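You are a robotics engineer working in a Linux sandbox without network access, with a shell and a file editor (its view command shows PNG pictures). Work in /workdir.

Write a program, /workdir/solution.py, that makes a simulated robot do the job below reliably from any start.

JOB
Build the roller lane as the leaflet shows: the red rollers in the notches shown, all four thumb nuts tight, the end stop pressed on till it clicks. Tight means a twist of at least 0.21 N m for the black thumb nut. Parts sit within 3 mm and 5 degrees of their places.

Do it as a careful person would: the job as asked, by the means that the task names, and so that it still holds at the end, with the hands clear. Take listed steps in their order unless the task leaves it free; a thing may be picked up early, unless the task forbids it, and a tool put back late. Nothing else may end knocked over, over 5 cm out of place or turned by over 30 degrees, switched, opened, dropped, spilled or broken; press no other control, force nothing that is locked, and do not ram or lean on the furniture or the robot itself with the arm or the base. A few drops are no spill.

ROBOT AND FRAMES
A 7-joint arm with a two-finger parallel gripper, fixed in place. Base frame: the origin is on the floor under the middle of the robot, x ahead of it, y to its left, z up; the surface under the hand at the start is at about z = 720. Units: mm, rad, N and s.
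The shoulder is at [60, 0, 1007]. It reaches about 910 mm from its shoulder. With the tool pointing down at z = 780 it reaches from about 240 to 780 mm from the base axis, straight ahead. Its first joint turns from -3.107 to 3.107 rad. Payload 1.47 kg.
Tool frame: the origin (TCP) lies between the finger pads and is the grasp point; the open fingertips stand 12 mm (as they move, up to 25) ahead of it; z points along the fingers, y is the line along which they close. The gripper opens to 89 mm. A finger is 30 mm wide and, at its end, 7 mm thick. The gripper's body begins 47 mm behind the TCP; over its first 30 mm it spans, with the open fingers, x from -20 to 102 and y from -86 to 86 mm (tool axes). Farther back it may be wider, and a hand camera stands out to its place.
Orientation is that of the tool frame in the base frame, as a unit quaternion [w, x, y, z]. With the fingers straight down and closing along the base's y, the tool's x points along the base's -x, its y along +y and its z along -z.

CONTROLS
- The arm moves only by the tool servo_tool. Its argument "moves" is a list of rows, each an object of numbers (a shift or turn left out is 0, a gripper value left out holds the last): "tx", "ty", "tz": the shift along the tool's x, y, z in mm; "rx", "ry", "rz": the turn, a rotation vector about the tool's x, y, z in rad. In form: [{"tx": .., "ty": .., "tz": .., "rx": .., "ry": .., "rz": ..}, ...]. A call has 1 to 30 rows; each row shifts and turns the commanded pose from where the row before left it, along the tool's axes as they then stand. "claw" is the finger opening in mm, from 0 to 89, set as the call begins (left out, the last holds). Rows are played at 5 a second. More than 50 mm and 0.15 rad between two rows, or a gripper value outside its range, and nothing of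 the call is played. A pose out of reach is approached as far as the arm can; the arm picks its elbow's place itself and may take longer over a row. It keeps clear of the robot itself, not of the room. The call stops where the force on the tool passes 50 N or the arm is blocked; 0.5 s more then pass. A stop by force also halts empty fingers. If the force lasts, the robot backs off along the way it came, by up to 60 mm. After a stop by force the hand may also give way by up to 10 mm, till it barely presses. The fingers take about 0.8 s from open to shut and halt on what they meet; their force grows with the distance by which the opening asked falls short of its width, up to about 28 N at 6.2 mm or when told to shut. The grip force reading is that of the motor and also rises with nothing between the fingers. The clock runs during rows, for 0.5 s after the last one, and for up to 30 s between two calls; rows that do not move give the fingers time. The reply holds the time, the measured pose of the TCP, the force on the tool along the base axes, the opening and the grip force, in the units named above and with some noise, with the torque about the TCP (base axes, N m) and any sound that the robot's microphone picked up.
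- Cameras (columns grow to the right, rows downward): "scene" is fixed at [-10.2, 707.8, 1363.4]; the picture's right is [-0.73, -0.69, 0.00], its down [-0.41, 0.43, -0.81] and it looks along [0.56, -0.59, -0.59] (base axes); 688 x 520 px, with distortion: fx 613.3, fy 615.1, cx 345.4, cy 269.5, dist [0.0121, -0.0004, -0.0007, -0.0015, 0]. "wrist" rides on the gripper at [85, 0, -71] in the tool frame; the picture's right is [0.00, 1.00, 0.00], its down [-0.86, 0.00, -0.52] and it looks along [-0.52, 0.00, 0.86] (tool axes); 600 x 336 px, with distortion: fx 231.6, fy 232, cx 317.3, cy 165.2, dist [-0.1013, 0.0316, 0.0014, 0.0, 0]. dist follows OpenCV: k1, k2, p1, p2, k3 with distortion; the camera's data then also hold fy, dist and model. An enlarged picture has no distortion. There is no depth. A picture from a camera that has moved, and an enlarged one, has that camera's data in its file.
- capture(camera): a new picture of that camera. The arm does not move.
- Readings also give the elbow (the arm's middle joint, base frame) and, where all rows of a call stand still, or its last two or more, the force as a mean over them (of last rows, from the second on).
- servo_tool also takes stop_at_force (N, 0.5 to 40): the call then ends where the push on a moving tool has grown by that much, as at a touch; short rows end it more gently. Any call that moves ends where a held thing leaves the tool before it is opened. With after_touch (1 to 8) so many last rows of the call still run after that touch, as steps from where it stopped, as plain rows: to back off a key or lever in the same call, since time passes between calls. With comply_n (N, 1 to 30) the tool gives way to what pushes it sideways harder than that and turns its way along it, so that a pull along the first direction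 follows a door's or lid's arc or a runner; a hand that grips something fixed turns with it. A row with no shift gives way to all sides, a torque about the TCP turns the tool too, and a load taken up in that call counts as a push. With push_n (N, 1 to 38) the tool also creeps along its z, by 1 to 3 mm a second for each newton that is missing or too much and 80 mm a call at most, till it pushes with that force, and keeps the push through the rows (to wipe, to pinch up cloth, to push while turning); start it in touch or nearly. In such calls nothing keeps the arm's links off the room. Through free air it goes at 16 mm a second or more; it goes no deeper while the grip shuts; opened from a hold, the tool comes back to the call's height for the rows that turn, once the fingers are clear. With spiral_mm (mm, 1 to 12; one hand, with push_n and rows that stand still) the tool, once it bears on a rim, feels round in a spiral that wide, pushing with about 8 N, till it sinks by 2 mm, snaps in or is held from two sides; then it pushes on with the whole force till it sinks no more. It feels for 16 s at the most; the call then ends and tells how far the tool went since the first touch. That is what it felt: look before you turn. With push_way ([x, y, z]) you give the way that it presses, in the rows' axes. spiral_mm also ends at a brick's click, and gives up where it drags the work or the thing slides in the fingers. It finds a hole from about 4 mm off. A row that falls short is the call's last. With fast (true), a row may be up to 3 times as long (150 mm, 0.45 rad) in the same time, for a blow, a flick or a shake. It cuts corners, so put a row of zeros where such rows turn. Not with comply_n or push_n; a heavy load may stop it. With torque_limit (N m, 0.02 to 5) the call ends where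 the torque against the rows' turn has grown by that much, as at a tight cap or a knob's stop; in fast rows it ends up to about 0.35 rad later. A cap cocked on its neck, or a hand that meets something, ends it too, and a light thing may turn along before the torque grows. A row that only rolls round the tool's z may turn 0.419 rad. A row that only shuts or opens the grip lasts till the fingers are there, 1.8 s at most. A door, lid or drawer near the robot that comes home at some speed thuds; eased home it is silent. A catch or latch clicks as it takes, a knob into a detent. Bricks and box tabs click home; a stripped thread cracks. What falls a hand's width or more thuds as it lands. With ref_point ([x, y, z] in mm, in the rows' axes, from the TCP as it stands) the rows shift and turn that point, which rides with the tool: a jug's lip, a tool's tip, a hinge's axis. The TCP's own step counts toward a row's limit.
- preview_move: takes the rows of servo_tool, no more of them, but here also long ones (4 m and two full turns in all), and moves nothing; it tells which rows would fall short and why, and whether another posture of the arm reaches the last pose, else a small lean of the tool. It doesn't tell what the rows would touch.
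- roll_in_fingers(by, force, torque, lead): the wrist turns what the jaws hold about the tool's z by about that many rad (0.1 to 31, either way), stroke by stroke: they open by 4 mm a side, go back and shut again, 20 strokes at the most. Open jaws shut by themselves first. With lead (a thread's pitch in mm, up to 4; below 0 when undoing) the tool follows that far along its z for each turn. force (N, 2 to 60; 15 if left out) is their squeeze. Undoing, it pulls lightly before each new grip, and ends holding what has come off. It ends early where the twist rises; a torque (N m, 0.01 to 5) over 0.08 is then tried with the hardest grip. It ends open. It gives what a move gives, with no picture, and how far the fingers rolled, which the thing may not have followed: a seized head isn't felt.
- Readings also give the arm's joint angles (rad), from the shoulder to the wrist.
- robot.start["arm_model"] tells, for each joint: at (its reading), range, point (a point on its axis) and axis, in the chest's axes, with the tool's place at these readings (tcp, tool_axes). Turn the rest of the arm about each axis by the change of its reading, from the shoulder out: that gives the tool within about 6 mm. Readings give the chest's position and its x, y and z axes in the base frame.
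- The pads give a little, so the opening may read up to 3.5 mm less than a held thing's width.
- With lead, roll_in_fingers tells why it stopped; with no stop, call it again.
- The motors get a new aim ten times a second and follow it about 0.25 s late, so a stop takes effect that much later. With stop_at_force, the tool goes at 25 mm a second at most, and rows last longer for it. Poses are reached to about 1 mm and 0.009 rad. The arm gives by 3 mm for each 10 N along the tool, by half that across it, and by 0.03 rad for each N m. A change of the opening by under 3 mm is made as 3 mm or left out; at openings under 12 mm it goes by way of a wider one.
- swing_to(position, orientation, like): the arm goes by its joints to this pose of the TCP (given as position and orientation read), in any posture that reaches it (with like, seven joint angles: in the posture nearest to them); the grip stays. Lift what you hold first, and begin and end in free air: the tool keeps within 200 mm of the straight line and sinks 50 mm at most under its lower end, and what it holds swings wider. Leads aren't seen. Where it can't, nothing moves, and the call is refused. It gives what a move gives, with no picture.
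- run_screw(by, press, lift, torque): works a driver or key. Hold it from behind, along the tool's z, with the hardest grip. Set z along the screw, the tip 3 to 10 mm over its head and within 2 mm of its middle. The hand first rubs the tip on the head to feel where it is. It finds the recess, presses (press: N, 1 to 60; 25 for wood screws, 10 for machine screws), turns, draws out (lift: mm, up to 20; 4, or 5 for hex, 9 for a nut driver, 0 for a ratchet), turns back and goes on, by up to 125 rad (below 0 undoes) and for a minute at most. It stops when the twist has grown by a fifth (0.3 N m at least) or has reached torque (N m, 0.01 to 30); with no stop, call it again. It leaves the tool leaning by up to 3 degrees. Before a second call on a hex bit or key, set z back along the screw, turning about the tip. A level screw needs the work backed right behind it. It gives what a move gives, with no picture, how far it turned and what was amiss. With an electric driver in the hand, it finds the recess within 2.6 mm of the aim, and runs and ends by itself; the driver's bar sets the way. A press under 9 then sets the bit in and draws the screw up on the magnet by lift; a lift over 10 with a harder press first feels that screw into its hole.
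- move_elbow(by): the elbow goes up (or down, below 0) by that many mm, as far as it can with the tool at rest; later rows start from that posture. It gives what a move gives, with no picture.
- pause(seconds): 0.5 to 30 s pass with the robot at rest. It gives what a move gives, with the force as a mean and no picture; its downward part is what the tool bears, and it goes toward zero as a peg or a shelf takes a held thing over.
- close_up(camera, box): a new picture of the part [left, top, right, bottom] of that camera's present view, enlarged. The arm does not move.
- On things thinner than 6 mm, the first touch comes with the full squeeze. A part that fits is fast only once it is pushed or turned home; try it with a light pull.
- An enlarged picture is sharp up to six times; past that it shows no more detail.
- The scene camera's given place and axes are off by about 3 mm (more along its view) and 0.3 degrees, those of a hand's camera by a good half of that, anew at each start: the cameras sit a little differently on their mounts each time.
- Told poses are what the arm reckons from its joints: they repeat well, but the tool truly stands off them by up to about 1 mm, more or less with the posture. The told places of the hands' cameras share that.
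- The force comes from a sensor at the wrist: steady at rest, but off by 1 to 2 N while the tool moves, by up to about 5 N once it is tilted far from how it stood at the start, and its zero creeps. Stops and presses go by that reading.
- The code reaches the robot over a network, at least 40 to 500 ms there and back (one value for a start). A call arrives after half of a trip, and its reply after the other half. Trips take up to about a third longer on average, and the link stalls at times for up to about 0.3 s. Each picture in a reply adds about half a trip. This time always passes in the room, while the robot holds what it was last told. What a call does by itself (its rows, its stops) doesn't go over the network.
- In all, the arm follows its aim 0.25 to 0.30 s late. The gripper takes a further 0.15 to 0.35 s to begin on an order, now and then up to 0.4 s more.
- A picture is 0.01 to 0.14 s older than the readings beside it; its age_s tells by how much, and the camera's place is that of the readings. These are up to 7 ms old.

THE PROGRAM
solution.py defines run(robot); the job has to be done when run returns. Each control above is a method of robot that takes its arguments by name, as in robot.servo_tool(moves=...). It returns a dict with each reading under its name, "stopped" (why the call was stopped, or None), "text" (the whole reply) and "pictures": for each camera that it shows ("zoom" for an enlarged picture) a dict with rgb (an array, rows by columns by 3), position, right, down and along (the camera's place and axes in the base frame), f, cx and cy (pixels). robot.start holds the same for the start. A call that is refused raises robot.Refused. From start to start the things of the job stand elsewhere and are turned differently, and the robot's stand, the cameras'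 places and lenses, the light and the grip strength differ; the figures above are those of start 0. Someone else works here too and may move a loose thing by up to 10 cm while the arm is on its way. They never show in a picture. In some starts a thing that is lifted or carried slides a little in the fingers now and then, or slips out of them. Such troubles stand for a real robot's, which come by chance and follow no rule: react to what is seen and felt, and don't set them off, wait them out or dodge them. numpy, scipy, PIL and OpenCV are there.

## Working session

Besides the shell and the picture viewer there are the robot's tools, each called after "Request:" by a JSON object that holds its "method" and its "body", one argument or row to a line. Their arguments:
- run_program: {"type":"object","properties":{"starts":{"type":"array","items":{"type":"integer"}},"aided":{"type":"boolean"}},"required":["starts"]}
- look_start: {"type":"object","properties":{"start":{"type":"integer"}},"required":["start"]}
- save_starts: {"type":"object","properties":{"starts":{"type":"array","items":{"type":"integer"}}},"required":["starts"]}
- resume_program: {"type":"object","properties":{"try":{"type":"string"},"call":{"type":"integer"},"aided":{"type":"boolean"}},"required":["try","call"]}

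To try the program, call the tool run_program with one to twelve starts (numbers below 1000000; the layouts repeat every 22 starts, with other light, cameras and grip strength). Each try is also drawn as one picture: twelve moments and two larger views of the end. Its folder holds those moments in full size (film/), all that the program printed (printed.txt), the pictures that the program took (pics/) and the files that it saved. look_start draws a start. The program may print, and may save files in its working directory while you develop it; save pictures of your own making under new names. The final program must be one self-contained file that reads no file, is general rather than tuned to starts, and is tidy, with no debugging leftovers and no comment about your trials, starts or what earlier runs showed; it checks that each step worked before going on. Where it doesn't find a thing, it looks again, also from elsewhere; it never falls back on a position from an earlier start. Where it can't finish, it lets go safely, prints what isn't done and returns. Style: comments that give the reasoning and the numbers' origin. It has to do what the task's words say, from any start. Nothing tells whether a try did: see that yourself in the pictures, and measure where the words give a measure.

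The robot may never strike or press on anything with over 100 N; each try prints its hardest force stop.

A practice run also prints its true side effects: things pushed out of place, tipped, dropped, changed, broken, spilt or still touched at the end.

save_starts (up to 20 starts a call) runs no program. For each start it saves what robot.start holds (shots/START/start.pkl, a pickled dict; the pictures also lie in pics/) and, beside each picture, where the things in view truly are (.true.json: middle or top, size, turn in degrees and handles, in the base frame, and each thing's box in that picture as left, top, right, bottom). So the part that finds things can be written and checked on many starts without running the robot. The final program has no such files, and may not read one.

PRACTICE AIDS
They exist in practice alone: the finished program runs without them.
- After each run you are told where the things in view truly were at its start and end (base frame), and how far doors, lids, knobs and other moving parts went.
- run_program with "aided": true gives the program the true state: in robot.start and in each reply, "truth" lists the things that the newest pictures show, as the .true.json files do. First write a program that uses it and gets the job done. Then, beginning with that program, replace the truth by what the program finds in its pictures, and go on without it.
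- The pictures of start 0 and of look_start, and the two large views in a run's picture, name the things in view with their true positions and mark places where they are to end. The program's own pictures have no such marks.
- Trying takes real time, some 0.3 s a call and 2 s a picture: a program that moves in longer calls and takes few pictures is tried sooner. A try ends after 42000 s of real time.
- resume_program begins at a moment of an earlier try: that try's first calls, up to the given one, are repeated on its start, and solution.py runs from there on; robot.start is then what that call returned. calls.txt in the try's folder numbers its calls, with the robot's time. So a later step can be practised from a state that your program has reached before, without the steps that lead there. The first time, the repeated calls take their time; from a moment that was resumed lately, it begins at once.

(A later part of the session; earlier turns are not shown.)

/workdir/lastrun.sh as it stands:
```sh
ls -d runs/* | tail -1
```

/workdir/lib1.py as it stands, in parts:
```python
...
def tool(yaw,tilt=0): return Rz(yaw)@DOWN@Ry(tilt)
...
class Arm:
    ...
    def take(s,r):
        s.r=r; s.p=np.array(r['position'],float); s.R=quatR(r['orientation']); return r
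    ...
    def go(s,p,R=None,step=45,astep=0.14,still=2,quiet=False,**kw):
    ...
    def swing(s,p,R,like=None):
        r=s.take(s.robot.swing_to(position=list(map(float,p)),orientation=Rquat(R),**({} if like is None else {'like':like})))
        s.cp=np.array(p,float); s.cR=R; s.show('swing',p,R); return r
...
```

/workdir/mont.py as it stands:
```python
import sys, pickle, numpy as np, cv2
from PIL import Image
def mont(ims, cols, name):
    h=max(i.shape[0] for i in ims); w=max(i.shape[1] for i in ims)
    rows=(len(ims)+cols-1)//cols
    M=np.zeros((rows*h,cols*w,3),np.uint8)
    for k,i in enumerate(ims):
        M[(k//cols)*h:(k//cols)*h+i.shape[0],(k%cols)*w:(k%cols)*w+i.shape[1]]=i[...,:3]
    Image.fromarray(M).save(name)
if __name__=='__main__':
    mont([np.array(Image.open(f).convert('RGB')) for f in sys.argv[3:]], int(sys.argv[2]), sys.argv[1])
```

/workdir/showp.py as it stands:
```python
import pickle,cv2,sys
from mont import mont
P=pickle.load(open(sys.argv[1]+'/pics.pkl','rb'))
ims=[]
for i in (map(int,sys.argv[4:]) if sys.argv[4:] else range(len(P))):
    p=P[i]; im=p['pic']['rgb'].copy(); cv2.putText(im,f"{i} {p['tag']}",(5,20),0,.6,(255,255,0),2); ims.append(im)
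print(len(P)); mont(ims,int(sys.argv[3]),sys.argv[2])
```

Request:
{"method": "run_program", "body": {
  "starts": [0]
}}

```text
start 0: the program ran to its end; ended at 350 s after 127 calls; force stops 0; side effects: none; picture: runs/007_start0/film.png
truly, at the start (base frame, mm): notched rail middle [459.0, 20.0, 740.0], turned -90.0 degrees; yellow guide middle [377.0, 20.0, 734.0], turned -90.0 degrees; notched rail middle [418.0, 20.0, 740.0], turned -90.0 degrees; yellow guide middle [300.0, -44.0, 728.0], turned -92.0 degrees; white roller middle [461.0, 360.0, 738.0], turned -90.0 degrees; red brake roller middle [513.0, -320.0, 738.0], turned -90.0 degrees; white roller middle [357.0, 360.0, 738.0], turned -90.0 degrees; white roller middle [408.0, -357.0, 738.0], turned 99.0 degrees; red brake roller middle [513.0, 360.0, 738.0], turned -90.0 degrees; white roller middle [565.0, -320.0, 738.0], turned -90.0 degrees; white roller middle [298.0, 301.0, 732.0], turned 95.0 degrees; white roller middle [461.0, -320.0, 738.0], turned -90.0 degrees; white roller middle [565.0, 360.0, 738.0], turned -90.0 degrees; white roller middle [357.0, -320.0, 738.0], turned -90.0 degrees; black thumb nut middle [672.0, 302.0, 731.0], turned -114.0 degrees; black thumb nut middle [627.0, 352.0, 734.0], turned -90.0 degrees
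truly, at the end (base frame, mm): notched rail middle [646.0, 20.0, 788.0], turned -90.0 degrees; yellow guide middle [503.0, 19.0, 768.0], turned -90.0 degrees; notched rail middle [503.0, 20.0, 746.0], turned -90.0 degrees; yellow guide middle [300.0, -44.0, 728.0], turned -92.0 degrees; white roller middle [461.0, 360.0, 738.0], turned -90.0 degrees; red brake roller middle [513.0, -320.0, 738.0], turned -90.0 degrees; white roller middle [357.0, 360.0, 738.0], turned -90.0 degrees; white roller middle [409.0, -357.0, 738.0], turned 93.0 degrees; red brake roller middle [573.0, 192.0, 767.0], turned 0.0 degrees; white roller middle [565.0, -320.0, 738.0], turned -90.0 degrees; white roller middle [298.0, 301.0, 732.0], turned 95.0 degrees; white roller middle [461.0, -320.0, 738.0], turned -90.0 degrees; white roller middle [565.0, 360.0, 738.0], turned -90.0 degrees; white roller middle [357.0, -320.0, 738.0], turned -90.0 degrees; black thumb nut middle [672.0, 302.0, 731.0], turned -114.0 degrees; black thumb nut middle [503.0, 224.0, 784.0], turned -105.0 degrees
[503.4 225.  819.2] [0.  0.  7.2] [-2. -2. -4.] F [0.2, 0.1, 0.4] M [0.01, 0.0, 0.01] op 28.0 27.8 [ 0.2  0.3  0.3  2.1 -0.2  0.7  0.6] stopped in row 6: the force on the tool changed by as much as was asked; the commanded pose now lies on the row's line, as far along as the tool got []
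roll 239.2 [502.5 224.7 816.8]   F [-0.2, 0.1, 0.0] M [-0.03, -0.04, 0.0] op 42.0 0.0 [ 0.6  0.3 -0.2  2.1  0.1  0.7  2.7]  []
4.7, 816.8]
orientation: [-0.006, -0.419, 0.908, 0.004]
ft_force: [-0.2, 0.1, 0.0]
mean force: [-0.21, 0.24, -0.08]
moment: [-0.03, -0.04, 0.0]
opening: 42.0
grasp_force: 0.0
joint angles: [0.613, 0.312, -0.15, 2.11, 0.08, 0.737, 2.688]
elbow: [177.9, 74.0, 1270.0]
chest position: [-0.2, -0.0, 1007.0]
chest axes: [[1.0, 0.0, 0.0], [0.0, 1.0, 0.0], [0.0, 0.0, 1.0]]
fingers rolled: 17.977
strokes: 7
roll 301.1 [502.4 224.3 813. ]   F [0.0, 0.0, 0.0] M [-0.01, 0.0, 0.0] op 42.0 0.1 [ 1.3  0.5 -0.9  2.1  0.5  0.8  3.1]  []
 224.3, 813.0]
orientation: [-0.005, -0.08, 0.997, 0.009]
ft_force: [0.0, 0.0, 0.0]
mean force: [-0.09, 0.28, 0.22]
moment: [-0.01, 0.0, 0.0]
opening: 42.0
grasp_force: 0.1
joint angles: [1.306, 0.478, -0.887, 2.1, 0.548, 0.806, 3.058]
elbow: [142.1, 148.0, 1252.0]
chest position: [-0.2, -0.0, 1007.0]
chest axes: [[1.0, 0.0, 0.0], [0.0, 1.0, 0.0], [0.0, 0.0, 1.0]]
fingers rolled: 16.406
strokes: 6
roll 336.7 [502.8 224.4 812. ]   F [-0.2, 0.5, 0.5] M [-0.09, -0.03, 0.01] op 42.4 0.1 [ 0.6  0.3 -0.2  2.1  0.1  0.7 -0.2] the twist at the wrist rose to the torque asked for []
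: [-0.2, 0.5, 0.5]
mean force: [-0.32, 0.41, 0.58]
moment: [-0.09, -0.03, 0.01]
opening: 42.4
grasp_force: 0.1
joint angles: [0.623, 0.318, -0.162, 2.121, 0.099, 0.716, -0.199]
elbow: [179.2, 75.1, 1268.8]
chest position: [-0.2, -0.0, 1007.0]
chest axes: [[1.0, 0.0, 0.0], [0.0, 1.0, 0.0], [0.0, 0.0, 1.0]]
fingers rolled: 3.595
strokes: 4
stopped: the twist at the wrist rose to the torque asked for
roll 349.6 [502.9 224.6 812. ]   F [-0.1, 0.0, 0.1] M [-0.02, -0.02, 0.0] op 41.2 0.1 [ 0.6  0.3 -0.2  2.1  0.1  0.7 -0.1] the twist at the wrist rose to the torque asked for []
e: [-0.1, 0.0, 0.1]
mean force: [-0.23, 0.17, 0.21]
moment: [-0.02, -0.02, 0.0]
opening: 41.2
grasp_force: 0.1
joint angles: [0.627, 0.318, -0.166, 2.121, 0.098, 0.712, -0.133]
elbow: [178.9, 76.1, 1269.0]
chest position: [-0.2, -0.0, 1007.0]
chest axes: [[1.0, 0.0, 0.0], [0.0, 1.0, 0.0], [0.0, 0.0, 1.0]]
fingers rolled: 0.017
strokes: 2
stopped: the twist at the wrist rose to the torque asked for
```

```bash
cd /workdir; R=$(sh lastrun.sh); cut -c1-260 $R/printed.txt | head -52; python3 showp.py $R v/a.png 2 0 1;  python3 showp.py $R v/b.png 4 2 4 5 6 7 8 9 10 11 12 13 14 15 16 17
```

```text
swing 3.6 [480.5  19.9 999.9] [ 0.5 -0.1 -0.1] [-2.  2. -2.] F [0.2, 0.1, 0.3] M [-0.02, 0.03, 0.01] op 88.8 0.1 [ 0.  -0.2  0.   2.1  0.   1.2  0. ]  []
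go 8.1 [420.2 150.5 900.3] [0.2 0.5 0.3] [ 0. -2. -2.] F [-0.1, -0.3, 0.3] M [0.03, -0.03, -0.02] op 40.0 0.0 [ 0.3  0.  -0.2  2.3  0.5  1.2 -2.3]  []
go 11.8 [420.2 150.3 900.1] [0.2 0.3 0.1] [ 6.  0. -2.] F [-0.2, -0.2, 0.2] M [0.01, -0.04, -0.02] op 40.0 0.1 [ 0.3  0.  -0.2  2.3  0.5  1.2 -0.8]  []
go 14.3 [480.   20.2 900.6] [0.  0.2 0.6] [ 4. -6. -4.] F [0.0, 0.0, 0.1] M [0.0, 0.0, 0.0] op 40.0 0.1 [ 0.2 -0.1 -0.2  2.3 -0.   0.9  0.1]  []
go 17.8 [459.1  21.  798.9] [-0.3  1.  -0.1] [-4. -1. -3.] F [-0.3, -0.3, 0.3] M [0.04, -0.05, 0.0] op 28.0 0.0 [ 0.2  0.1 -0.1  2.5  0.   0.6  1.6]  []
settled 3 24.1 [459.3  19.5 784. ] [-0.1 -0.5  0. ] [ 3.  6. -3.] F [0.3, 0.0, 0.2] M [-0.01, 0.04, 0.0] op 28.0 0.1 [ 0.2  0.1 -0.1  2.5  0.   0.5  1.6]  []
go 26.0 [459.4  19.6 766. ] [ 0.  -0.4  0. ] [ 3.  6. -3.] F [0.0, -0.1, -0.1] M [0.01, 0.0, 0.0] op 28.0 0.0 [ 0.2  0.2 -0.1  2.5  0.1  0.5  1.6]  []
claw 27.5 [459.4  19.6 766.1]   F [-0.4, 0.0, 0.0] M [-0.05, -0.05, 0.03] op 16.0 27.5 [ 0.2  0.2 -0.1  2.5  0.1  0.5  1.6]  []
go 29.8 [460.4  19.7 845. ] [ 1.  -0.3  0. ] [ 3.  6. -3.] F [-0.1, -0.2, -5.0] M [0.03, -0.02, 0.0] op 16.0 28.3 [ 0.2 -0.  -0.1  2.5 -0.   0.7  1.6]  []
go 32.5 [645.5  20.  839.5] [ 0.1  0.  -0.5] [ 3.  6. -3.] F [-0.2, -0.2, -4.5] M [0.02, -0.03, -0.01] op 16.0 27.8 [ 0.1  0.5 -0.1  1.7  0.1  0.9  1.6]  []
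settled 3 38.9 [645.5  20.4 833.4] [ 0.1  0.4 -0.6] [ 1. -1.  6.] F [-0.3, -0.2, -4.4] M [0.02, -0.04, 0.0] op 16.0 28.3 [ 0.1  0.5 -0.1  1.7  0.1  0.9  1.5]  []
go 40.3 [645.6  20.2 831.7] [ 0.2  0.2 -0.3] [ 1. -1.  6.] F [0.2, -0.1, -4.4] M [0.01, 0.02, 0.01] op 16.0 27.8 [ 0.1  0.5 -0.1  1.7  0.1  0.9  1.5]  []
go 41.8 [645.6  20.3 828.8] [ 0.2  0.3 -0.2] [-1. -1.  6.] F [0.1, 0.0, -3.7] M [-0.1, 0.01, 0.0] op 16.0 28.2 [ 0.1  0.5 -0.1  1.7  0.1  0.9  1.5]  []
go 43.3 [645.8  20.3 827.7] [0.4 0.3 0.7] [-7. -1.  3.] F [-0.1, 0.4, -2.5] M [-0.3, 0.01, -0.03] op 16.0 27.4 [ 0.1  0.5 -0.1  1.7  0.1  0.9  1.6]  []
go 44.8 [646.   20.1 824.7] [0.6 0.1 0.7] [-13.  -1.   6.] F [0.1, 0.4, -2.1] M [-0.38, 0.02, -0.02] op 16.0 27.2 [ 0.2  0.6 -0.1  1.7  0.1  0.9  1.6]  []
go 46.4 [646.6  20.8 816. ] [ 1.2  0.8 46. ] [-10.  -1.   3.] F [0.5, 0.9, -1.9] M [-0.21, -0.12, 0.0] op 16.0 27.5 [ 0.2  0.6 -0.1  1.7  0.1  0.9  1.6] stopped in row 5: the force on the tool changed by as much as was asked; the commanded pose now lies on the
claw 47.6 [646.   19.8 816.1]   F [0.1, 0.0, 0.0] M [0.0, 0.01, 0.0] op 27.6 0.1 [ 0.1  0.6 -0.1  1.7  0.1  0.9  1.5]  []
go 48.9 [646.4  20.4 860. ] [1.  0.4 0. ] [-3.  0.  3.] F [0.5, -0.2, -0.3] M [0.03, 0.07, 0.0] op 27.6 0.0 [ 0.2  0.5 -0.1  1.7  0.1  1.   1.6]  []
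go 51.2 [419.1  19.  798.7] [ 0.6 -1.  -0.3] [-3.  0.  6.] F [-0.1, -0.3, 0.3] M [0.05, -0.01, 0.0] op 27.6 0.1 [ 0.2 -0.  -0.2  2.6 -0.   0.5  1.6]  []
settled 3 57.6 [418.7  20.  784.7] [0.2 0.  0.7] [-1. -4.  3.] F [0.0, 0.1, 0.1] M [-0.01, 0.0, 0.0] op 27.6 0.2 [ 0.2  0.  -0.2  2.7 -0.   0.5  1.6]  []
go 59.5 [418.8  20.2 766.2] [0.3 0.2 0.2] [-1. -4.  3.] F [-0.1, -0.2, 0.3] M [0.03, -0.02, 0.01] op 27.6 0.0 [ 0.2  0.1 -0.1  2.7  0.   0.4  1.6]  []
claw 60.9 [418.4  20.1 766.2]   F [0.1, -0.3, 0.4] M [-0.04, 0.06, -0.03] op 16.0 27.7 [ 0.2  0.1 -0.1  2.7  0.   0.4  1.6]  []
go 63.2 [418.3  20.6 845.4] [-0.2  0.6  0.4] [-1. -4.  3.] F [0.3, -0.2, -4.6] M [0.03, 0.04, 0.0] op 16.0 28.2 [ 0.2 -0.2 -0.1  2.6 -0.   0.7  1.7]  []
go 65.1 [503.5  20.5 840.4] [0.1 0.5 0.4] [-1. -4.  3.] F [0.1, 0.3, -4.4] M [-0.05, 0.01, 0.01] op 16.0 28.0 [ 0.2  0.1 -0.1  2.3  0.   0.7  1.6]  []
settled 3 71.5 [503.4  19.9 833.7] [ 0.  -0.1 -0.3] [4. 1. 1.] F [-0.2, -0.1, -4.7] M [0.0, -0.03, 0.0] op 16.0 28.2 [ 0.2  0.1 -0.1  2.3  0.   0.7  1.6]  []
go 73.0 [503.3  19.9 831.7] [-0.1 -0.1 -0.3] [4. 1. 1.] F [0.0, -0.5, -4.6] M [0.07, 0.0, 0.01] op 16.0 27.9 [ 0.2  0.1 -0.1  2.3  0.   0.7  1.6]  []
go 74.5 [503.5  19.8 828.5] [ 0.1 -0.2 -0.5] [4. 1. 1.] F [0.2, 0.0, -4.6] M [0.0, 0.04, 0.0] op 16.0 28.3 [ 0.2  0.1 -0.1  2.3  0.   0.7  1.6]  []
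go 76.0 [503.6  20.1 826.9] [ 0.2  0.1 -0.1] [4. 1. 1.] F [0.3, 0.1, -4.8] M [-0.03, 0.05, 0.0] op 16.0 28.1 [ 0.2  0.1 -0.1  2.3  0.   0.7  1.6]  []
go 77.5 [503.6  20.  824. ] [0.2 0.  0. ] [4. 1. 1.] F [0.3, 0.1, -4.5] M [-0.02, 0.05, 0.01] op 16.0 27.6 [ 0.2  0.1 -0.1  2.3  0.   0.7  1.6]  []
go 81.2 [503.6  20.3 772.4] [0.2 0.3 2.4] [1. 4. 1.] F [-0.5, -0.3, -2.4] M [0.03, 0.0, 0.0] op 16.0 28.0 [ 0.2  0.3 -0.1  2.3  0.1  0.5  1.6] stopped in row 15: the force on the tool changed by as much as was asked; the commanded pose now lies on the row's li
claw 82.5 [503.6  20.3 772.5]   F [0.3, 0.1, 0.1] M [-0.03, 0.05, 0.0] op 27.6 0.0 [ 0.2  0.3 -0.1  2.3  0.1  0.5  1.6]  []
go 84.0 [503.7  20.2 859.7] [ 0.3  0.2 -0.3] [1. 1. 0.] F [0.1, -0.1, 0.2] M [0.01, 0.03, 0.01] op 27.6 0.0 [ 0.2  0.1 -0.2  2.3  0.   0.8  1.6]  []
go 86.6 [513.2 360.4 800.3] [0.2 0.4 0.3] [1. 4. 0.] F [0.0, 0.0, 0.0] M [0.0, -0.01, 0.01] op 41.6 0.0 [ 0.6  0.6  0.1  1.8 -0.   0.8  2.3]  []
settled 3 93.0 [513.6 359.8 780.1] [ 0.6 -0.2  0.1] [ 1. -1.  1.] F [0.1, 0.0, 0.0] M [-0.01, 0.02, 0.01] op 41.6 0.0 [ 0.6  0.6  0.1  1.8 -0.   0.8  2.3]  []
go 95.1 [513.7 360.  754.7] [ 0.7  0.  -0.3] [ 1. -1.  1.] F [0.2, 0.2, 0.4] M [-0.04, 0.03, 0.0] op 41.6 0.0 [ 0.6  0.6  0.   1.8 -0.   0.7  2.3]  []
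claw 96.6 [513.4 360.  754.5]   F [-0.5, 0.5, 0.3] M [-0.08, 0.0, -0.01] op 23.6 27.9 [ 0.6  0.6  0.   1.8 -0.   0.7  2.3]  []
go 98.1 [514.  359.6 829.8] [ 1.  -0.4 -0.2] [ 1. -1.  1.] F [0.7, 0.0, -0.8] M [0.0, 0.1, 0.0] op 23.6 28.6 [ 0.6  0.5  0.   1.8 -0.   0.9  2.3]  []
go 102.0 [574.9 190.4 819.9] [ 0.5 -0.6 -0.1] [-0. -2. -4.] F [-0.1, -0.3, -0.7] M [0.04, -0.01, 0.01] op 23.6 27.8 [ 0.1  0.5  0.2  1.9 -0.1  0.8  0.5]  []
settled 3 108.4 [575.  191.1 787.6] [0.6 0.1 0.6] [-2.  2.  0.] F [3.3, 1.8, 6.1] M [0.03, -0.47, 0.16] op 23.6 28.0 [ 0.1  0.5  0.3  1.9 -0.2  0.7  0.5]  []
go 110.1 [574.3 191.4 786.9] [-0.1  0.4 21.9] [-2. -4.  2.] F [-1.1, 0.2, 0.4] M [-0.01, -0.03, 0.03] op 23.6 27.4 [ 0.1  0.5  0.3  1.9 -0.2  0.7  0.5] stopped in row 3: the force on the tool changed by as much as was asked; the commanded pose now lies on the 
claw 111.4 [574.6 191.3 787. ]   F [0.0, 0.1, 0.1] M [-0.03, 0.0, 0.01] op 32.4 0.1 [ 0.1  0.5  0.3  1.9 -0.2  0.7  0.5]  []
go 112.8 [574.4 191.3 850. ] [0.  0.3 0. ] [-2. -4.  2.] F [-0.2, 0.2, -0.6] M [-0.03, -0.03, 0.0] op 32.4 0.0 [ 0.1  0.4  0.3  1.9 -0.1  0.9  0.5]  []
go 116.5 [499.8  20.5 850.2] [-0.2  0.5  0.2] [-0. -6.  0.] F [0.0, -0.2, -0.1] M [0.03, 0.0, 0.01] op 32.4 0.0 [ 0.   0.1  0.   2.3 -0.   0.7  1.6]  []
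go 118.4 [378.1  20.  786.4] [ 0.7  0.  -0.6] [-3. -3. -1.] F [-0.1, 0.0, 0.2] M [-0.01, -0.02, 0.0] op 27.6 0.1 [ 0.  -0.1  0.   2.8  0.   0.5  1.6]  []
settled 3 124.8 [377.3  19.8 772.6] [-0.1 -0.2  0.6] [-1.  4.  0.] F [-0.1, -0.2, 0.2] M [0.02, -0.01, 0.01] op 27.6 0.1 [ 0.  -0.1  0.   2.8  0.   0.4  1.6]  []
go 126.7 [376.9  19.7 754.5] [-0.5 -0.3  0.5] [0. 3. 0.] F [-0.3, 0.4, 0.1] M [-0.06, -0.05, 0.0] op 27.6 0.1 [ 0.   0.   0.   2.8 -0.   0.3  1.6]  []
claw 128.2 [376.9  19.6 754.6]   F [-0.2, 0.2, -0.1] M [-0.03, -0.04, -0.02] op 16.0 28.1 [ 0.   0.   0.   2.8 -0.   0.3  1.6]  []
go 130.4 [377.1  19.6 833.3] [-0.3 -0.4  0.3] [-1.  4. -1.] F [0.1, -0.2, -1.2] M [0.02, 0.02, 0.0] op 16.0 27.8 [ 0.  -0.3  0.   2.8  0.   0.7  1.6]  []
go 132.8 [503.   19.7 828.1] [-0.4 -0.3  0.1] [ 0.  3. -1.] F [0.1, -0.2, -1.1] M [0.02, 0.02, 0.01] op 16.0 28.1 [ 0.   0.1  0.   2.3 -0.   0.7  1.6]  []
settled 3 139.1 [503.5  19.8 821.6] [ 0.1 -0.2 -0.4] [-7. -4.  0.] F [0.0, 0.2, -1.4] M [-0.03, 0.0, 0.01] op 16.0 28.1 [ 0.   0.1  0.   2.3 -0.   0.7  1.6]  []
go 140.6 [503.5  19.9 819.7] [ 0.1 -0.1 -0.3] [-7. -1.  0.] F [0.2, -0.2, -1.0] M [0.03, 0.02, 0.0] op 16.0 28.1 [ 0.   0.2  0.   2.3 -0.   0.7  1.6]  []
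go 142.1 [503.7  19.8 816.4] [ 0.3 -0.2 -0.6] [-7. -1.  0.] F [-0.2, 0.2, -0.8] M [-0.04, -0.03, 0.01] op 16.0 27.8 [ 0.   0.2  0.   2.3 -0.   0.7  1.6]  []
18
18
```

```bash
cd /workdir; R=$(sh lastrun.sh); cut -c1-150 $R/printed.txt | sed -n 53,68p
```

```text
go 143.6 [503.9  19.9 814.7] [ 0.5 -0.1 -0.3] [-7. -4.  0.] F [-0.2, 0.0, -1.1] M [-0.01, -0.03, 0.0] op 16.0 27.7 [ 0.   0.2  0.   2.3 -0.   0.6  1.6
go 145.1 [503.7  19.8 811.7] [ 0.3 -0.2 -0.3] [-7. -4.  0.] F [-0.2, 0.2, -0.7] M [-0.03, -0.03, 0.0] op 16.0 28.0 [ 0.   0.2  0.   2.3 -0.   0.6  1.6
go 147.5 [503.7  19.7 788.5] [ 0.3 -0.3  2.5] [-1. -4.  3.] F [-0.9, -0.5, 1.0] M [-0.26, -0.05, -0.05] op 16.0 27.8 [ 0.   0.2  0.   2.3 -0.   0.6  1
claw 148.8 [503.6  19.7 788.6]   F [0.2, -0.6, -0.1] M [0.07, 0.02, 0.0] op 28.4 0.1 [ 0.   0.2  0.   2.3 -0.   0.6  1.6]  []
go 150.2 [503.3  19.7 860.4] [-0.1 -0.3  0.4] [-1. -4.  3.] F [0.0, -0.3, -0.7] M [0.05, 0.01, 0.0] op 28.4 0.0 [ 0.   0.1  0.   2.3 -0.   0.8  1.6]  
go 153.7 [627.  351.9 829.6] [-0.3 -0.1 -0.4] [-4. -6.  4.] F [0.2, 0.0, -0.3] M [-0.02, 0.04, 0.0] op 44.4 0.2 [ 0.4  0.8  0.3  1.2 -0.3  1.1  0.7]  
settled 3 160.3 [627.2 352.2 775.3] [-0.1  0.2  0.3] [-4. -6.  2.] F [-0.2, 0.0, 0.4] M [-0.02, -0.03, 0.01] op 44.4 0.0 [ 0.4  0.9  0.3  1.2 -0.3  1.
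go 162.1 [627.8 352.3 763.2] [0.5 0.3 6.2] [ 6. -6.  4.] F [-0.3, -0.2, -0.2] M [0.03, -0.03, 0.0] op 44.4 0.1 [ 0.4  0.9  0.3  1.3 -0.3  1.   0.7] st
claw 163.4 [628.8 353.  763.5]   F [-0.1, -0.1, 0.3] M [0.01, 0.0, 0.0] op 28.0 27.9 [ 0.4  0.9  0.3  1.2 -0.3  1.   0.7]  []
go 164.9 [627.1 352.6 851.2] [-0.2  0.6  1.2] [ 4. -8.  4.] F [-0.1, -0.2, -0.2] M [0.03, -0.01, 0.0] op 28.0 28.1 [ 0.4  0.8  0.3  1.2 -0.2  1.1  0.7
go 167.0 [503.3 225.1 848.5] [-0.1  0.1 -1.5] [ 2. -8.  6.] F [0.0, 0.0, -0.1] M [-0.02, 0.0, 0.01] op 28.0 27.9 [ 0.1  0.3  0.3  2.1 -0.1  0.8  0.6] 
settled 3 173.4 [503.5 224.9 825.5] [ 0.1 -0.1 -0.5] [-2. -2. -6.] F [-0.3, 0.2, -0.1] M [0.0, -0.09, 0.0] op 28.0 28.0 [ 0.2  0.3  0.3  2.1 -0.1  0.7
go 175.7 [503.4 225.  819.2] [0.  0.  7.2] [-2. -2. -4.] F [0.2, 0.1, 0.4] M [0.01, 0.0, 0.01] op 28.0 27.8 [ 0.2  0.3  0.3  2.1 -0.2  0.7  0.6] stopp
roll 239.2 [502.5 224.7 816.8]   F [-0.2, 0.1, 0.0] M [-0.03, -0.04, 0.0] op 42.0 0.0 [ 0.6  0.3 -0.2  2.1  0.1  0.7  2.7]  []
4.7, 816.8]
orientation: [-0.006, -0.419, 0.908, 0.004]
```

View /workdir/v/a.png

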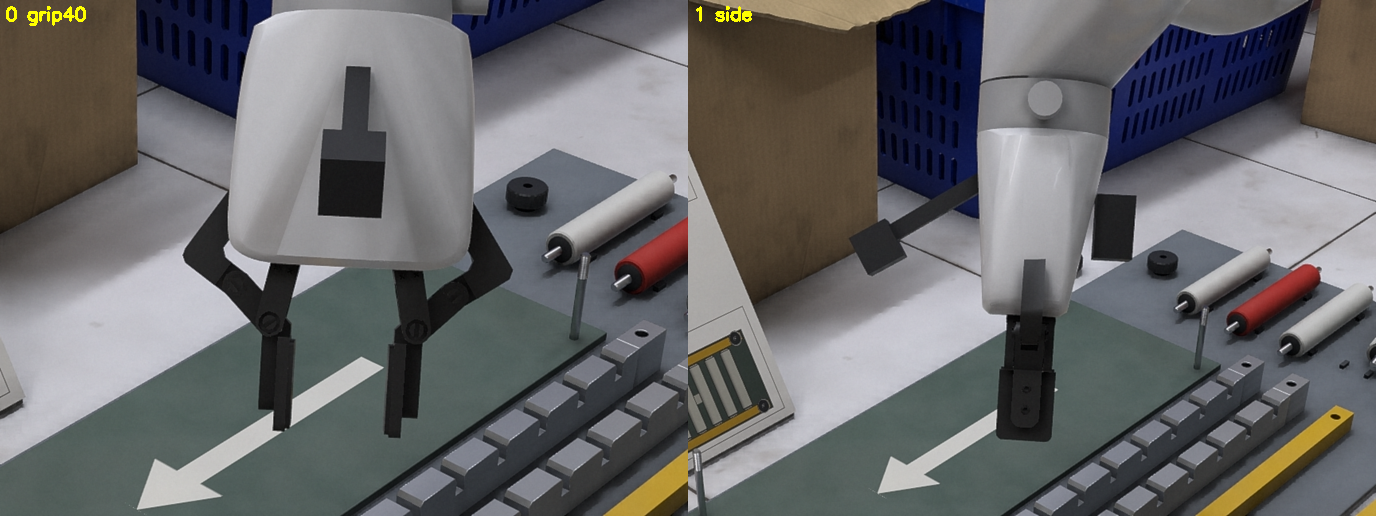

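View /workdir/v/b.png

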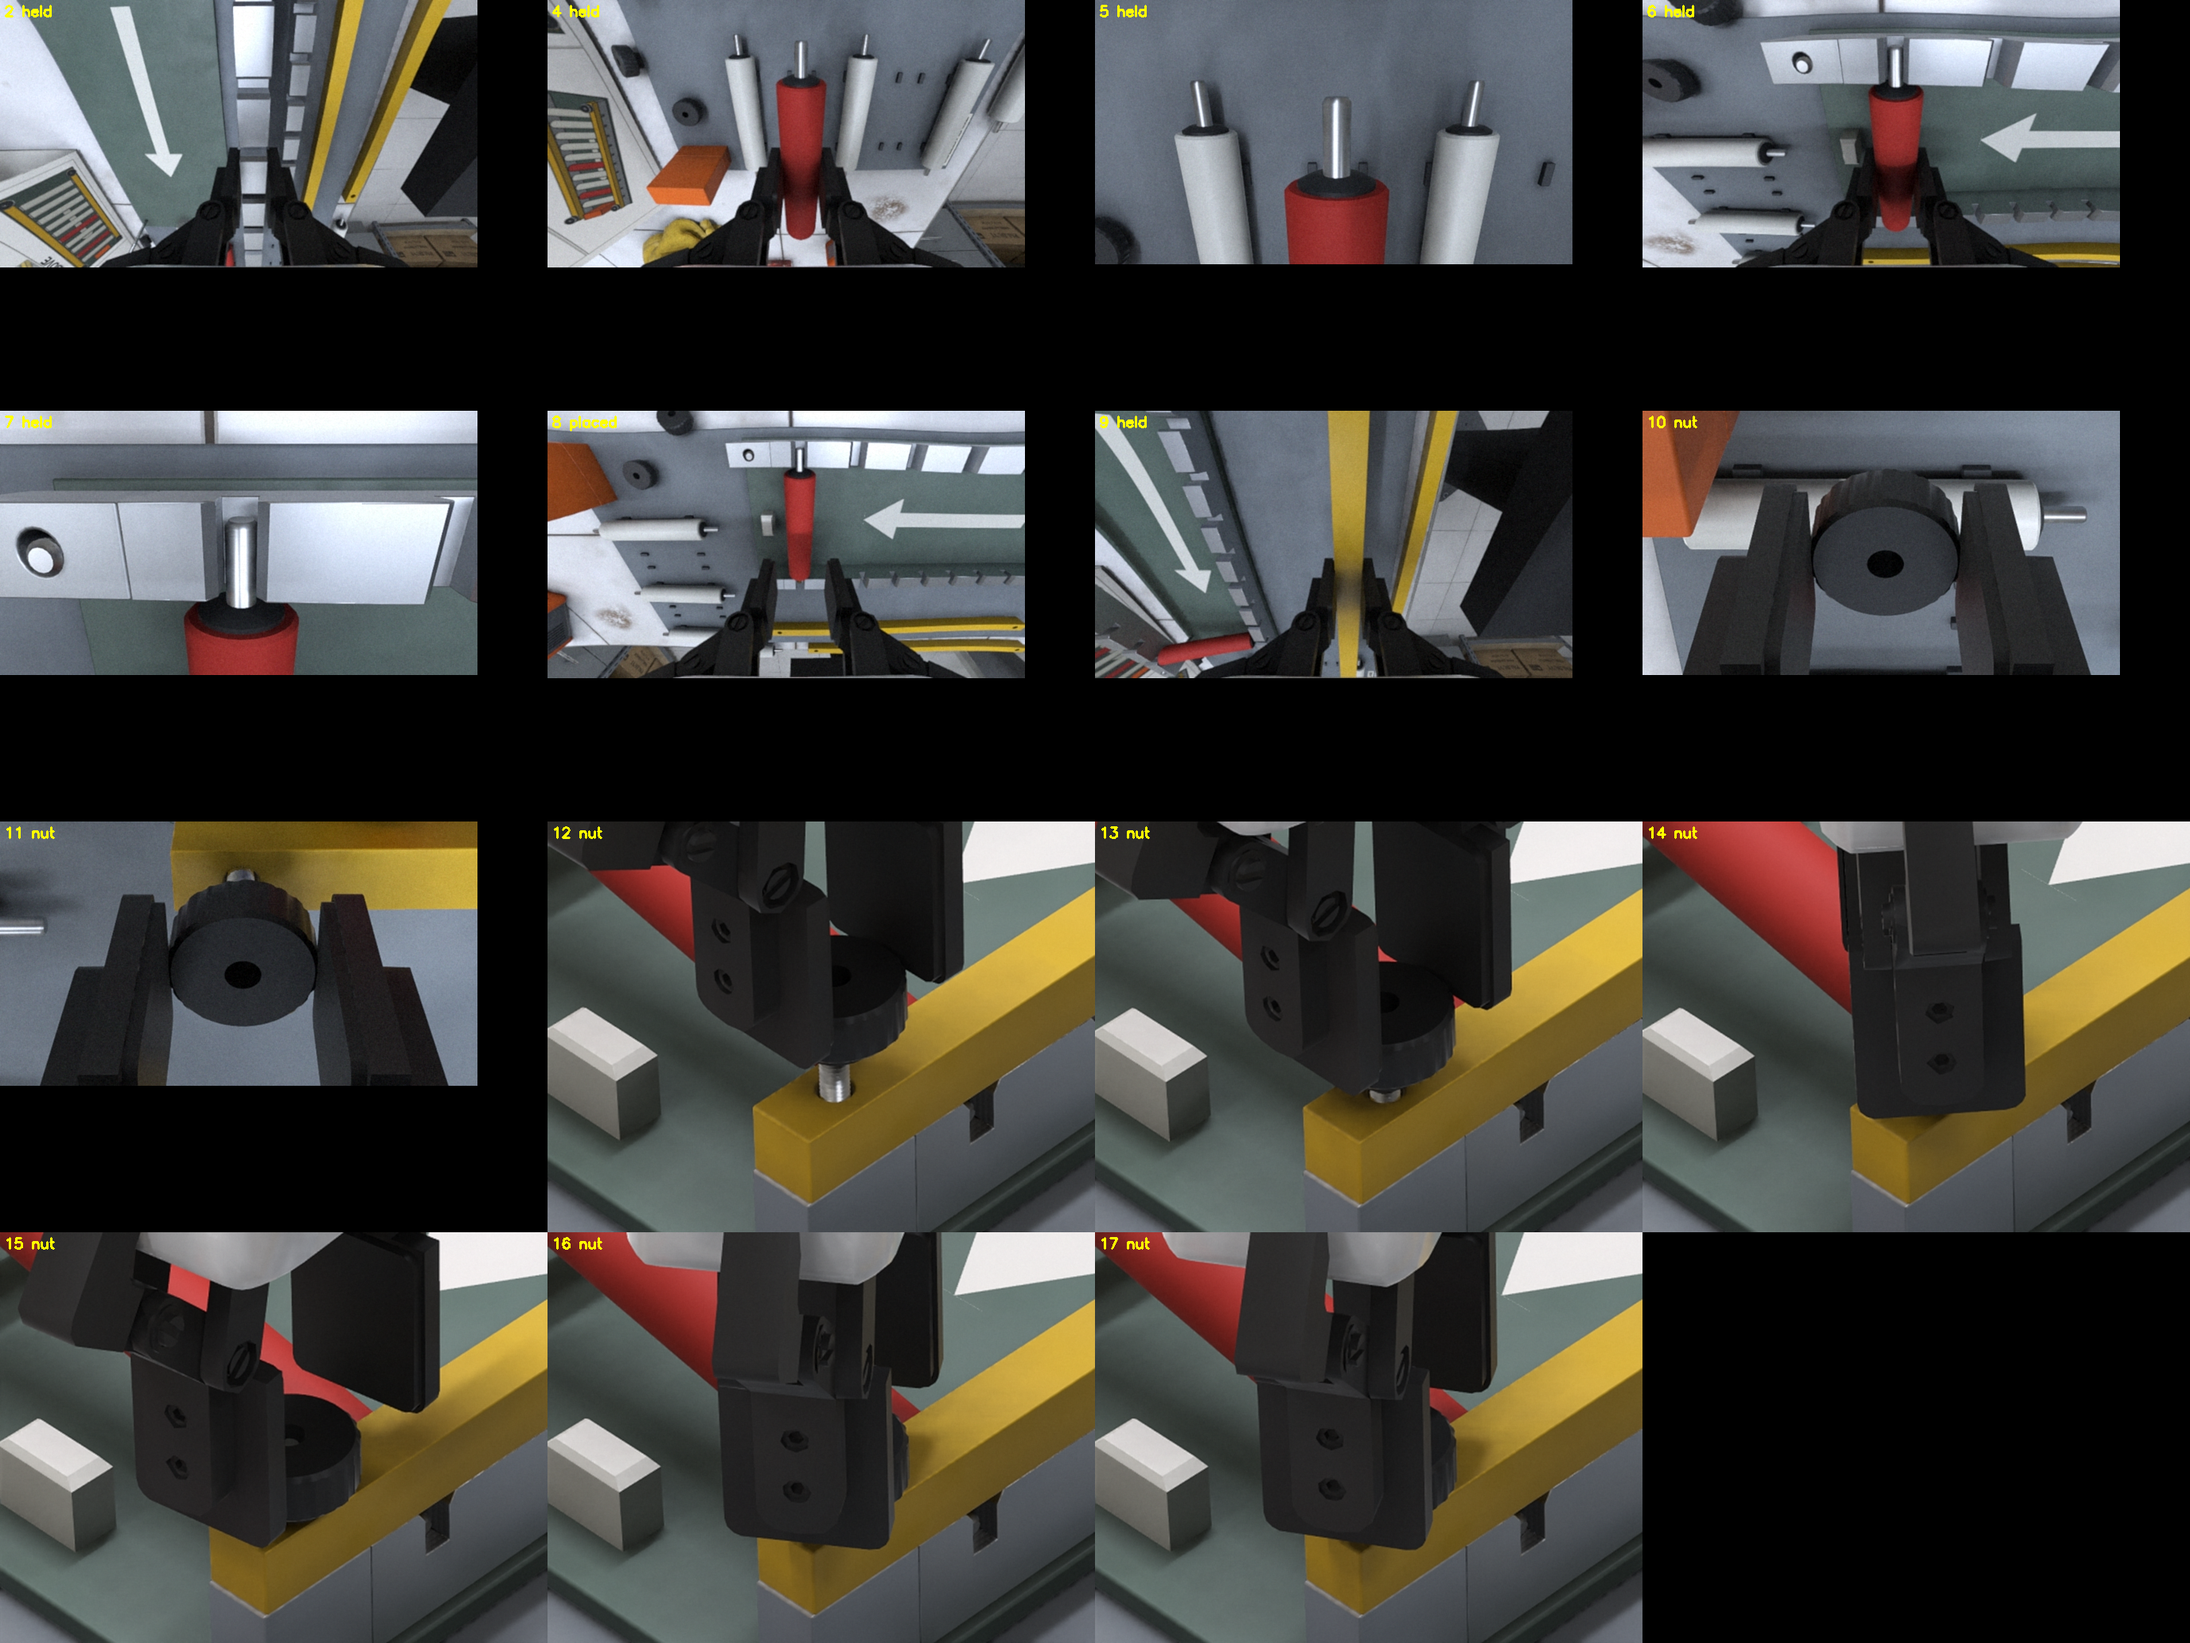

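```bash
cd /workdir; cat lib1.py > solution.py; cat >> solution.py <<'EOF'
def run(robot):
    a=Arm(robot); pi=np.pi
    np.set_printoptions(precision=1)
    R=tool(pi/2); P=np.array([600,20,860.])
    a.swing([480,20,1000],tool(pi),like=[0,-.1,0,1.9,0,1.3,0])
    a.go(P,R)
    t=np.arctan2(.5168,.8561); M=np.array([[0,1,0],[-np.cos(t),0,-np.sin(t)],[-np.sin(t),0,np.cos(t)]]).T
    def do(tag,rows,**kw):
        a.take(robot.servo_tool(moves=rows+[{}]*2,**kw))
        c=robot.capture(camera='wrist')['pictures']['wrist']; C=np.array([c['right'],c['down'],c['along']]).T@M.T
        print(tag,R.T@(a.p-P),1000*Rot.from_matrix(R.T@C).as_rotvec())
    do('0',[])
    for k in range(5): do('rz+2,z',[{'rz':.002,'tz':3},{'tz':-3}])
    for k in range(5): do('rz-2,z',[{'rz':-.002,'tz':3},{'tz':-3}])
    for k in range(2): do('wig+',[{'rz':.03},{'rz':-.03}])
    for k in range(2): do('wig-',[{'rz':-.03},{'rz':.03}])
    for k in range(4): do('wig+ +2',[{'rz':.03},{'rz':-.028}])
    do('back',[{'rz':.03},{'rz':-.038}])
    for k in range(3): do('rx+3,z',[{'rx':.003,'tz':3},{'tz':-3}])
    for k in range(3): do('rx-3,z',[{'rx':-.003,'tz':3},{'tz':-3}])
    do('wig+',[{'rz':.03},{'rz':-.03}])
    for k in range(3):
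        do('xy',[{'tx':40,'ty':-30},{'tx':-40,'ty':30}])
        do('z',[{'tz':3},{'tz':-3}])
        do('wig+',[{'rz':.03},{'rz':-.03}])
    do('zz',[{'tz':5}]*10+[{'tz':-5}]*10)
    do('zz saf',[{'tz':5}]*10+[{'tz':-5}]*10,stop_at_force=5)
EOF
```

```text
(no output)
```

Request:
{"method": "run_program", "body": {
  "starts": [0]
}}

```text
start 0: the program ran to its end; ended at 79 s after 78 calls; force stops 0; side effects: none; picture: runs/008_start0/film.png
truly, at the start (base frame, mm): notched rail middle [459.0, 20.0, 740.0], turned -90.0 degrees; yellow guide middle [377.0, 20.0, 734.0], turned -90.0 degrees; notched rail middle [418.0, 20.0, 740.0], turned -90.0 degrees; yellow guide middle [300.0, -44.0, 728.0], turned -92.0 degrees; white roller middle [461.0, 360.0, 738.0], turned -90.0 degrees; red brake roller middle [513.0, -320.0, 738.0], turned -90.0 degrees; white roller middle [357.0, 360.0, 738.0], turned -90.0 degrees; white roller middle [408.0, -357.0, 738.0], turned 99.0 degrees; red brake roller middle [513.0, 360.0, 738.0], turned -90.0 degrees; white roller middle [565.0, -320.0, 738.0], turned -90.0 degrees; white roller middle [298.0, 301.0, 732.0], turned 95.0 degrees; white roller middle [461.0, -320.0, 738.0], turned -90.0 degrees; white roller middle [565.0, 360.0, 738.0], turned -90.0 degrees; white roller middle [357.0, -320.0, 738.0], turned -90.0 degrees; black thumb nut middle [672.0, 302.0, 731.0], turned -114.0 degrees; black thumb nut middle [627.0, 352.0, 734.0], turned -90.0 degrees
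truly, at the end (base frame, mm): notched rail middle [459.0, 20.0, 740.0], turned -90.0 degrees; yellow guide middle [377.0, 20.0, 734.0], turned -90.0 degrees; notched rail middle [418.0, 20.0, 740.0], turned -90.0 degrees; yellow guide middle [300.0, -44.0, 728.0], turned -92.0 degrees; white roller middle [461.0, 360.0, 738.0], turned -90.0 degrees; red brake roller middle [513.0, -320.0, 738.0], turned -90.0 degrees; white roller middle [357.0, 360.0, 738.0], turned -90.0 degrees; white roller middle [408.0, -357.0, 738.0], turned 99.0 degrees; red brake roller middle [513.0, 360.0, 738.0], turned -90.0 degrees; white roller middle [565.0, -320.0, 738.0], turned -90.0 degrees; white roller middle [298.0, 301.0, 732.0], turned 95.0 degrees; white roller middle [461.0, -320.0, 738.0], turned -90.0 degrees; white roller middle [565.0, 360.0, 738.0], turned -90.0 degrees; white roller middle [357.0, -320.0, 738.0], turned -90.0 degrees; black thumb nut middle [672.0, 302.0, 731.0], turned -114.0 degrees; black thumb nut middle [627.0, 352.0, 734.0], turned -90.0 degrees
swing 3.6 [480.5  19.9 999.9] [ 0.5 -0.1 -0.1] [-2.  2. -2.] F [0.2, 0.1, 0.3] M [-0.02, 0.03, 0.01] op 88.8 0.1 [ 0.  -0.2  0.   2.1  0.   1.2  0. ]  []
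go 7.1 [600.1  20.2 859.1] [ 0.1  0.2 -0.9] [1. 1. 3.] F [-0.1, 0.0, 0.4] M [-0.01, -0.01, 0.01] op 88.8 0.0 [ 0.1  0.4 -0.   1.9  0.   0.9  1.6]  []
0 [-0.3 -0.1  0.7] [-0.2  1.4 -2.3]
rz+2,z [-0.3  0.   0. ] [ 0.1  1.5 -2.5]
rz+2,z [-0.3 -0.1  0.1] [0.6 1.6 6.5]
rz+2,z [-0.3 -0.1  0.3] [0.5 1.6 6.5]
rz+2,z [-0.2 -0.3  0.5] [0.5 1.6 6.5]
rz+2,z [-0.2 -0.2  0.5] [0.5 1.6 6.5]
rz-2,z [-0.2 -0.1  0.5] [0.5 1.6 6.5]
rz-2,z [-0.2  0.   0.5] [0.5 1.6 6.5]
rz-2,z [-0.2  0.   0.5] [0.5 1.6 6.5]
rz-2,z [-0.3 -0.3  0.8] [0.5 1.6 6.5]
rz-2,z [-0.3  0.1  0.7] [ 0.4  1.6 -2.7]
wig+ [-0.1  0.1  0.7] [ 0.4  1.6 -4. ]
wig+ [0.  0.1 0.7] [0.6 1.7 2.1]
wig- [-0.1  0.1  0.7] [ 0.5  1.5 -4.8]
wig- [-0.1  0.1  0.7] [ 0.4  1.5 -5.4]
wig+ +2 [0.  0.1 0.7] [0.2 1.4 5.4]
wig+ +2 [0.1 0.1 0.7] [0.3 1.4 5.7]
wig+ +2 [0.2 0.2 0.7] [0.2 1.4 5.9]
wig+ +2 [ 0.2 -0.   0.7] [ 0.2  1.4 10.5]
back [ 0.2 -0.1  0.6] [ 0.4  2.  -0.8]
rx+3,z [-0.2  0.4  0.7] [ 0.2  1.6 -0.8]
rx+3,z [ 0.4 -0.3  0.4] [ 0.3  1.7 -0.6]
rx+3,z [-0.1  0.1  0.6] [12.8  2.4 -0.4]
rx-3,z [-0.  -0.1  0.9] [12.8  2.4 -0.4]
rx-3,z [0.  0.  0.5] [ 0.5  1.6 -0.4]
rx-3,z [0.  0.  0.6] [ 0.5  1.6 -0.4]
wig+ [ 0.1 -0.   0.6] [ 0.5  1.6 -2.1]
xy [ 0.2 -0.1  0.6] [ 0.4  1.7 -1.9]
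z [0.  0.  0.7] [ 0.4  1.6 -2. ]
wig+ [-0.1  0.   0.7] [0.5 1.5 1.3]
xy [-0.1  0.1  0.6] [0.3 1.6 1. ]
z [-0.1  0.1  0.6] [0.4 1.5 1.2]
wig+ [-0.2  0.   0.6] [0.4 1.6 1.5]
xy [0.6 0.3 0.7] [0.2 1.7 1.9]
z [ 0.2 -0.1  0.3] [0.2 1.7 1.6]
wig+ [ 0.2 -0.1  0.4] [0.1 1.7 3.2]
zz [ 0.1 -0.1  0.2] [0.3 1.6 3.3]
zz saf [0.1 0.1 0.7] [0.2 1.6 3.3]
```

```bash
cd /workdir; cat > m2.py <<'EOF'
import pickle,numpy as np,cv2
import ba0
from ba0 import h,Rot
from scipy.optimize import least_squares
np.set_printoptions(precision=2,suppress=True)
def cam(c):
    C=np.array([c['right'],c['down'],c['along']]).T
    return c['position']+C@h[:3], C@Rot.from_rotvec(h[3:6]).as_matrix()
def ray(c,uv,cal=True):
    p,C=cam(c) if cal else (c['position'],np.array([c['right'],c['down'],c['along']]).T)
    K=np.array([[c['f'],0,c['cx']],[0,c.get('fy',c['f']),c['cy']],[0,0,1]])
    x=cv2.undistortPoints(np.array([[uv]],float),K,np.array(c.get('dist',np.zeros(5)),float))[0,0]
    d=C@[*x,1]; return p,d/np.linalg.norm(d)
def back(c,uv,z,cal=True):
    p,d=ray(c,uv,cal); return p+d*(z-p[2])/d[2]
def tri(*obs):
    A=np.zeros((3,3));b=np.zeros(3)
    for c,uv,*k in obs:
        p,d=ray(c,uv,*k); M=np.eye(3)-np.outer(d,d); A+=M;b+=M@p
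    return np.linalg.solve(A,b)
P=[p['pic'] for p in pickle.load(open('runs/006_start0/pics.pkl','rb'))]
O=np.array([574.4,20,720])
print('arrow'); 
for uv in ((113,170),(182,123),(186,154),(491,152),(484,182),(191,183),(194,210)): print(back(P[9],uv,732)-O)
for uv in ((253,65),(284,65),(317,65),(348,65),(289,293),(314,293)): print(back(P[10],uv,732)-O)
print('panel')
for a,b in (((243,55),(259,109)),((413,55),(392,109)),((396,101),(383,146)),((252,101),(262,146)),((104,109),(139,153)),((407,107),(393,153))):
    print(tri((P[4],a),(P[5],b))-O)
S=pickle.load(open('runs/002_start0/pics/../../../shots/0/start.pkl','rb'))['pictures']['scene']
print('scene floor pts: leaflet foot',back(S,(300,251),720,False)-O,back(S,(87,365),720,False)-O,'box',back(S,(335,150),720,False)-O,'crate',back(S,(388,167),720,False)-O,back(S,(450,145),720,False)-O,'cloth',back(S,(64,410),720,False)-O,back(S,(30,450),720,False)-O)
print('mat',back(S,(301,499),726,False)-O,back(S,(608,231),726,False)-O,back(S,(465,176),726,False)-O,back(S,(141,357),726,False)-O)
for s in range(12):
    st=pickle.load(open(f'shots/{s}/start.pkl','rb')); w=st['pictures']['wrist']; m=st['arm_model']
    R=np.array(m['tool_axes']).T; C=np.array([w['right'],w['down'],w['along']]).T
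    if s<5: print(np.round(R.T@(w['position']-np.array(m['tcp'])-st['chest position']),2),np.round((R.T@C).T.ravel()*1000,1), np.array(m['tcp'])+st['chest position']-st['position'])
print('nut side'); c=P[11]
for uv in ((186,130),(184,195),(245,100),(245,115)):
    p,d=ray(c,uv); n=np.array([627.3,352,0]); t=(n-p)[:2]@d[:2]/(d[:2]@d[:2]); q=p+t*d; print(np.linalg.norm((q-n)[:2]),q[2])
EOF
python3 m2.py
```

```text
arrow
[ -0.17 100.3   12.  ]
[25.63 59.66 12.  ]
[ 8.72 60.04 12.  ]
[   8.39 -100.1    12.  ]
[  -9.31 -100.15   12.  ]
[-8.38 59.75 12.  ]
[-25.51  60.4   12.  ]
[-24.92  59.55  12.  ]
[-8.66 59.41 12.  ]
[ 8.65 59.27 12.  ]
[24.93 59.14 12.  ]
[  -9.57 -102.11   12.  ]
[   8.93 -102.33   12.  ]
panel
[180.97 267.38  44.89]
[181.99  67.32  43.75]
[133.85  78.45  14.31]
[134.07 265.33  13.9 ]
[131.66 483.87  -1.65]
[129.94  57.13  -3.69]
scene floor pts: leaflet foot [124.17  62.94   0.  ] [134.25 479.2    0.  ] box [ 378.95 -291.71    0.  ] crate [ 227.16 -311.19    0.  ] [ 193.14 -507.14    0.  ] cloth [ 77.31 542.13   0.  ] [ 45.95 602.09   0.  ]
mat [-257.06  417.43    6.  ] [-264.02 -386.51    6.  ] [  66.49 -386.34    6.  ] [ 85.41 418.71   6.  ]
[ 84.77  -0.04 -70.26] [   0.2 1000.     1.5 -855.5    1.  -517.7 -517.7   -1.3  855.5] [-0.2  0.1 -0.1]
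[ 84.76   0.01 -70.03] [   0.6 1000.     0.9 -856.6    1.  -515.9 -515.9   -0.6  856.6] [0.  0.2 0.1]
[ 84.93   0.18 -69.88] [  -1.1 1000.    -1.6 -855.    -1.8 -518.6 -518.6    0.7  855. ] [-0.1 -0.1  0.3]
[ 84.88  -0.35 -70.4 ] [   0.1 1000.     0.1 -855.7    0.1 -517.5 -517.5   -0.1  855.7] [ 0.   0.5 -0.2]
[ 84.94   0.09 -70.25] [   0.1 1000.     1.  -856.8    0.6 -515.6 -515.6   -0.8  856.8] [ 0.1  0.1 -0.1]
nut side
14.654787596883445 729.8555375966515
14.177340775127417 737.8936417041934
7.910374882246728 725.5832713477197
7.760411790310266 727.4859793902416
```

```bash
cd /workdir; cat >> m2.py <<'EOF'
print('----')
def onY(c,uv,Y,cal=False):
    p,d=ray(c,uv,cal); return p+d*(Y+20-p[1])/d[1]-O
print('sheet top right',onY(S,(235,93),61))
Z=dict(position=np.array([-10.2,707.8,1363.4]),right=[-0.7256,-0.6881,0],down=[-0.4052,0.4273,-0.8082],along=[0.5561,-0.5864,-0.5889],f=2648.1,cx=819.6,cy=384.7)
for a,b in (((243,55),(164,319)),((413,55),(524,144)),((396,101),(583,287)),((252,101),(235,475))):
    print(tri((P[4],a),(Z,b,False))-O)
EOF
python3 m2.py | sed -n '/----/,$p'
```

```text
----
sheet top right [274.64  61.   260.41]
[169.2  257.48  69.39]
[171.31  75.08  65.95]
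[134.54  76.65  11.2 ]
[131.85 261.53  16.45]
```

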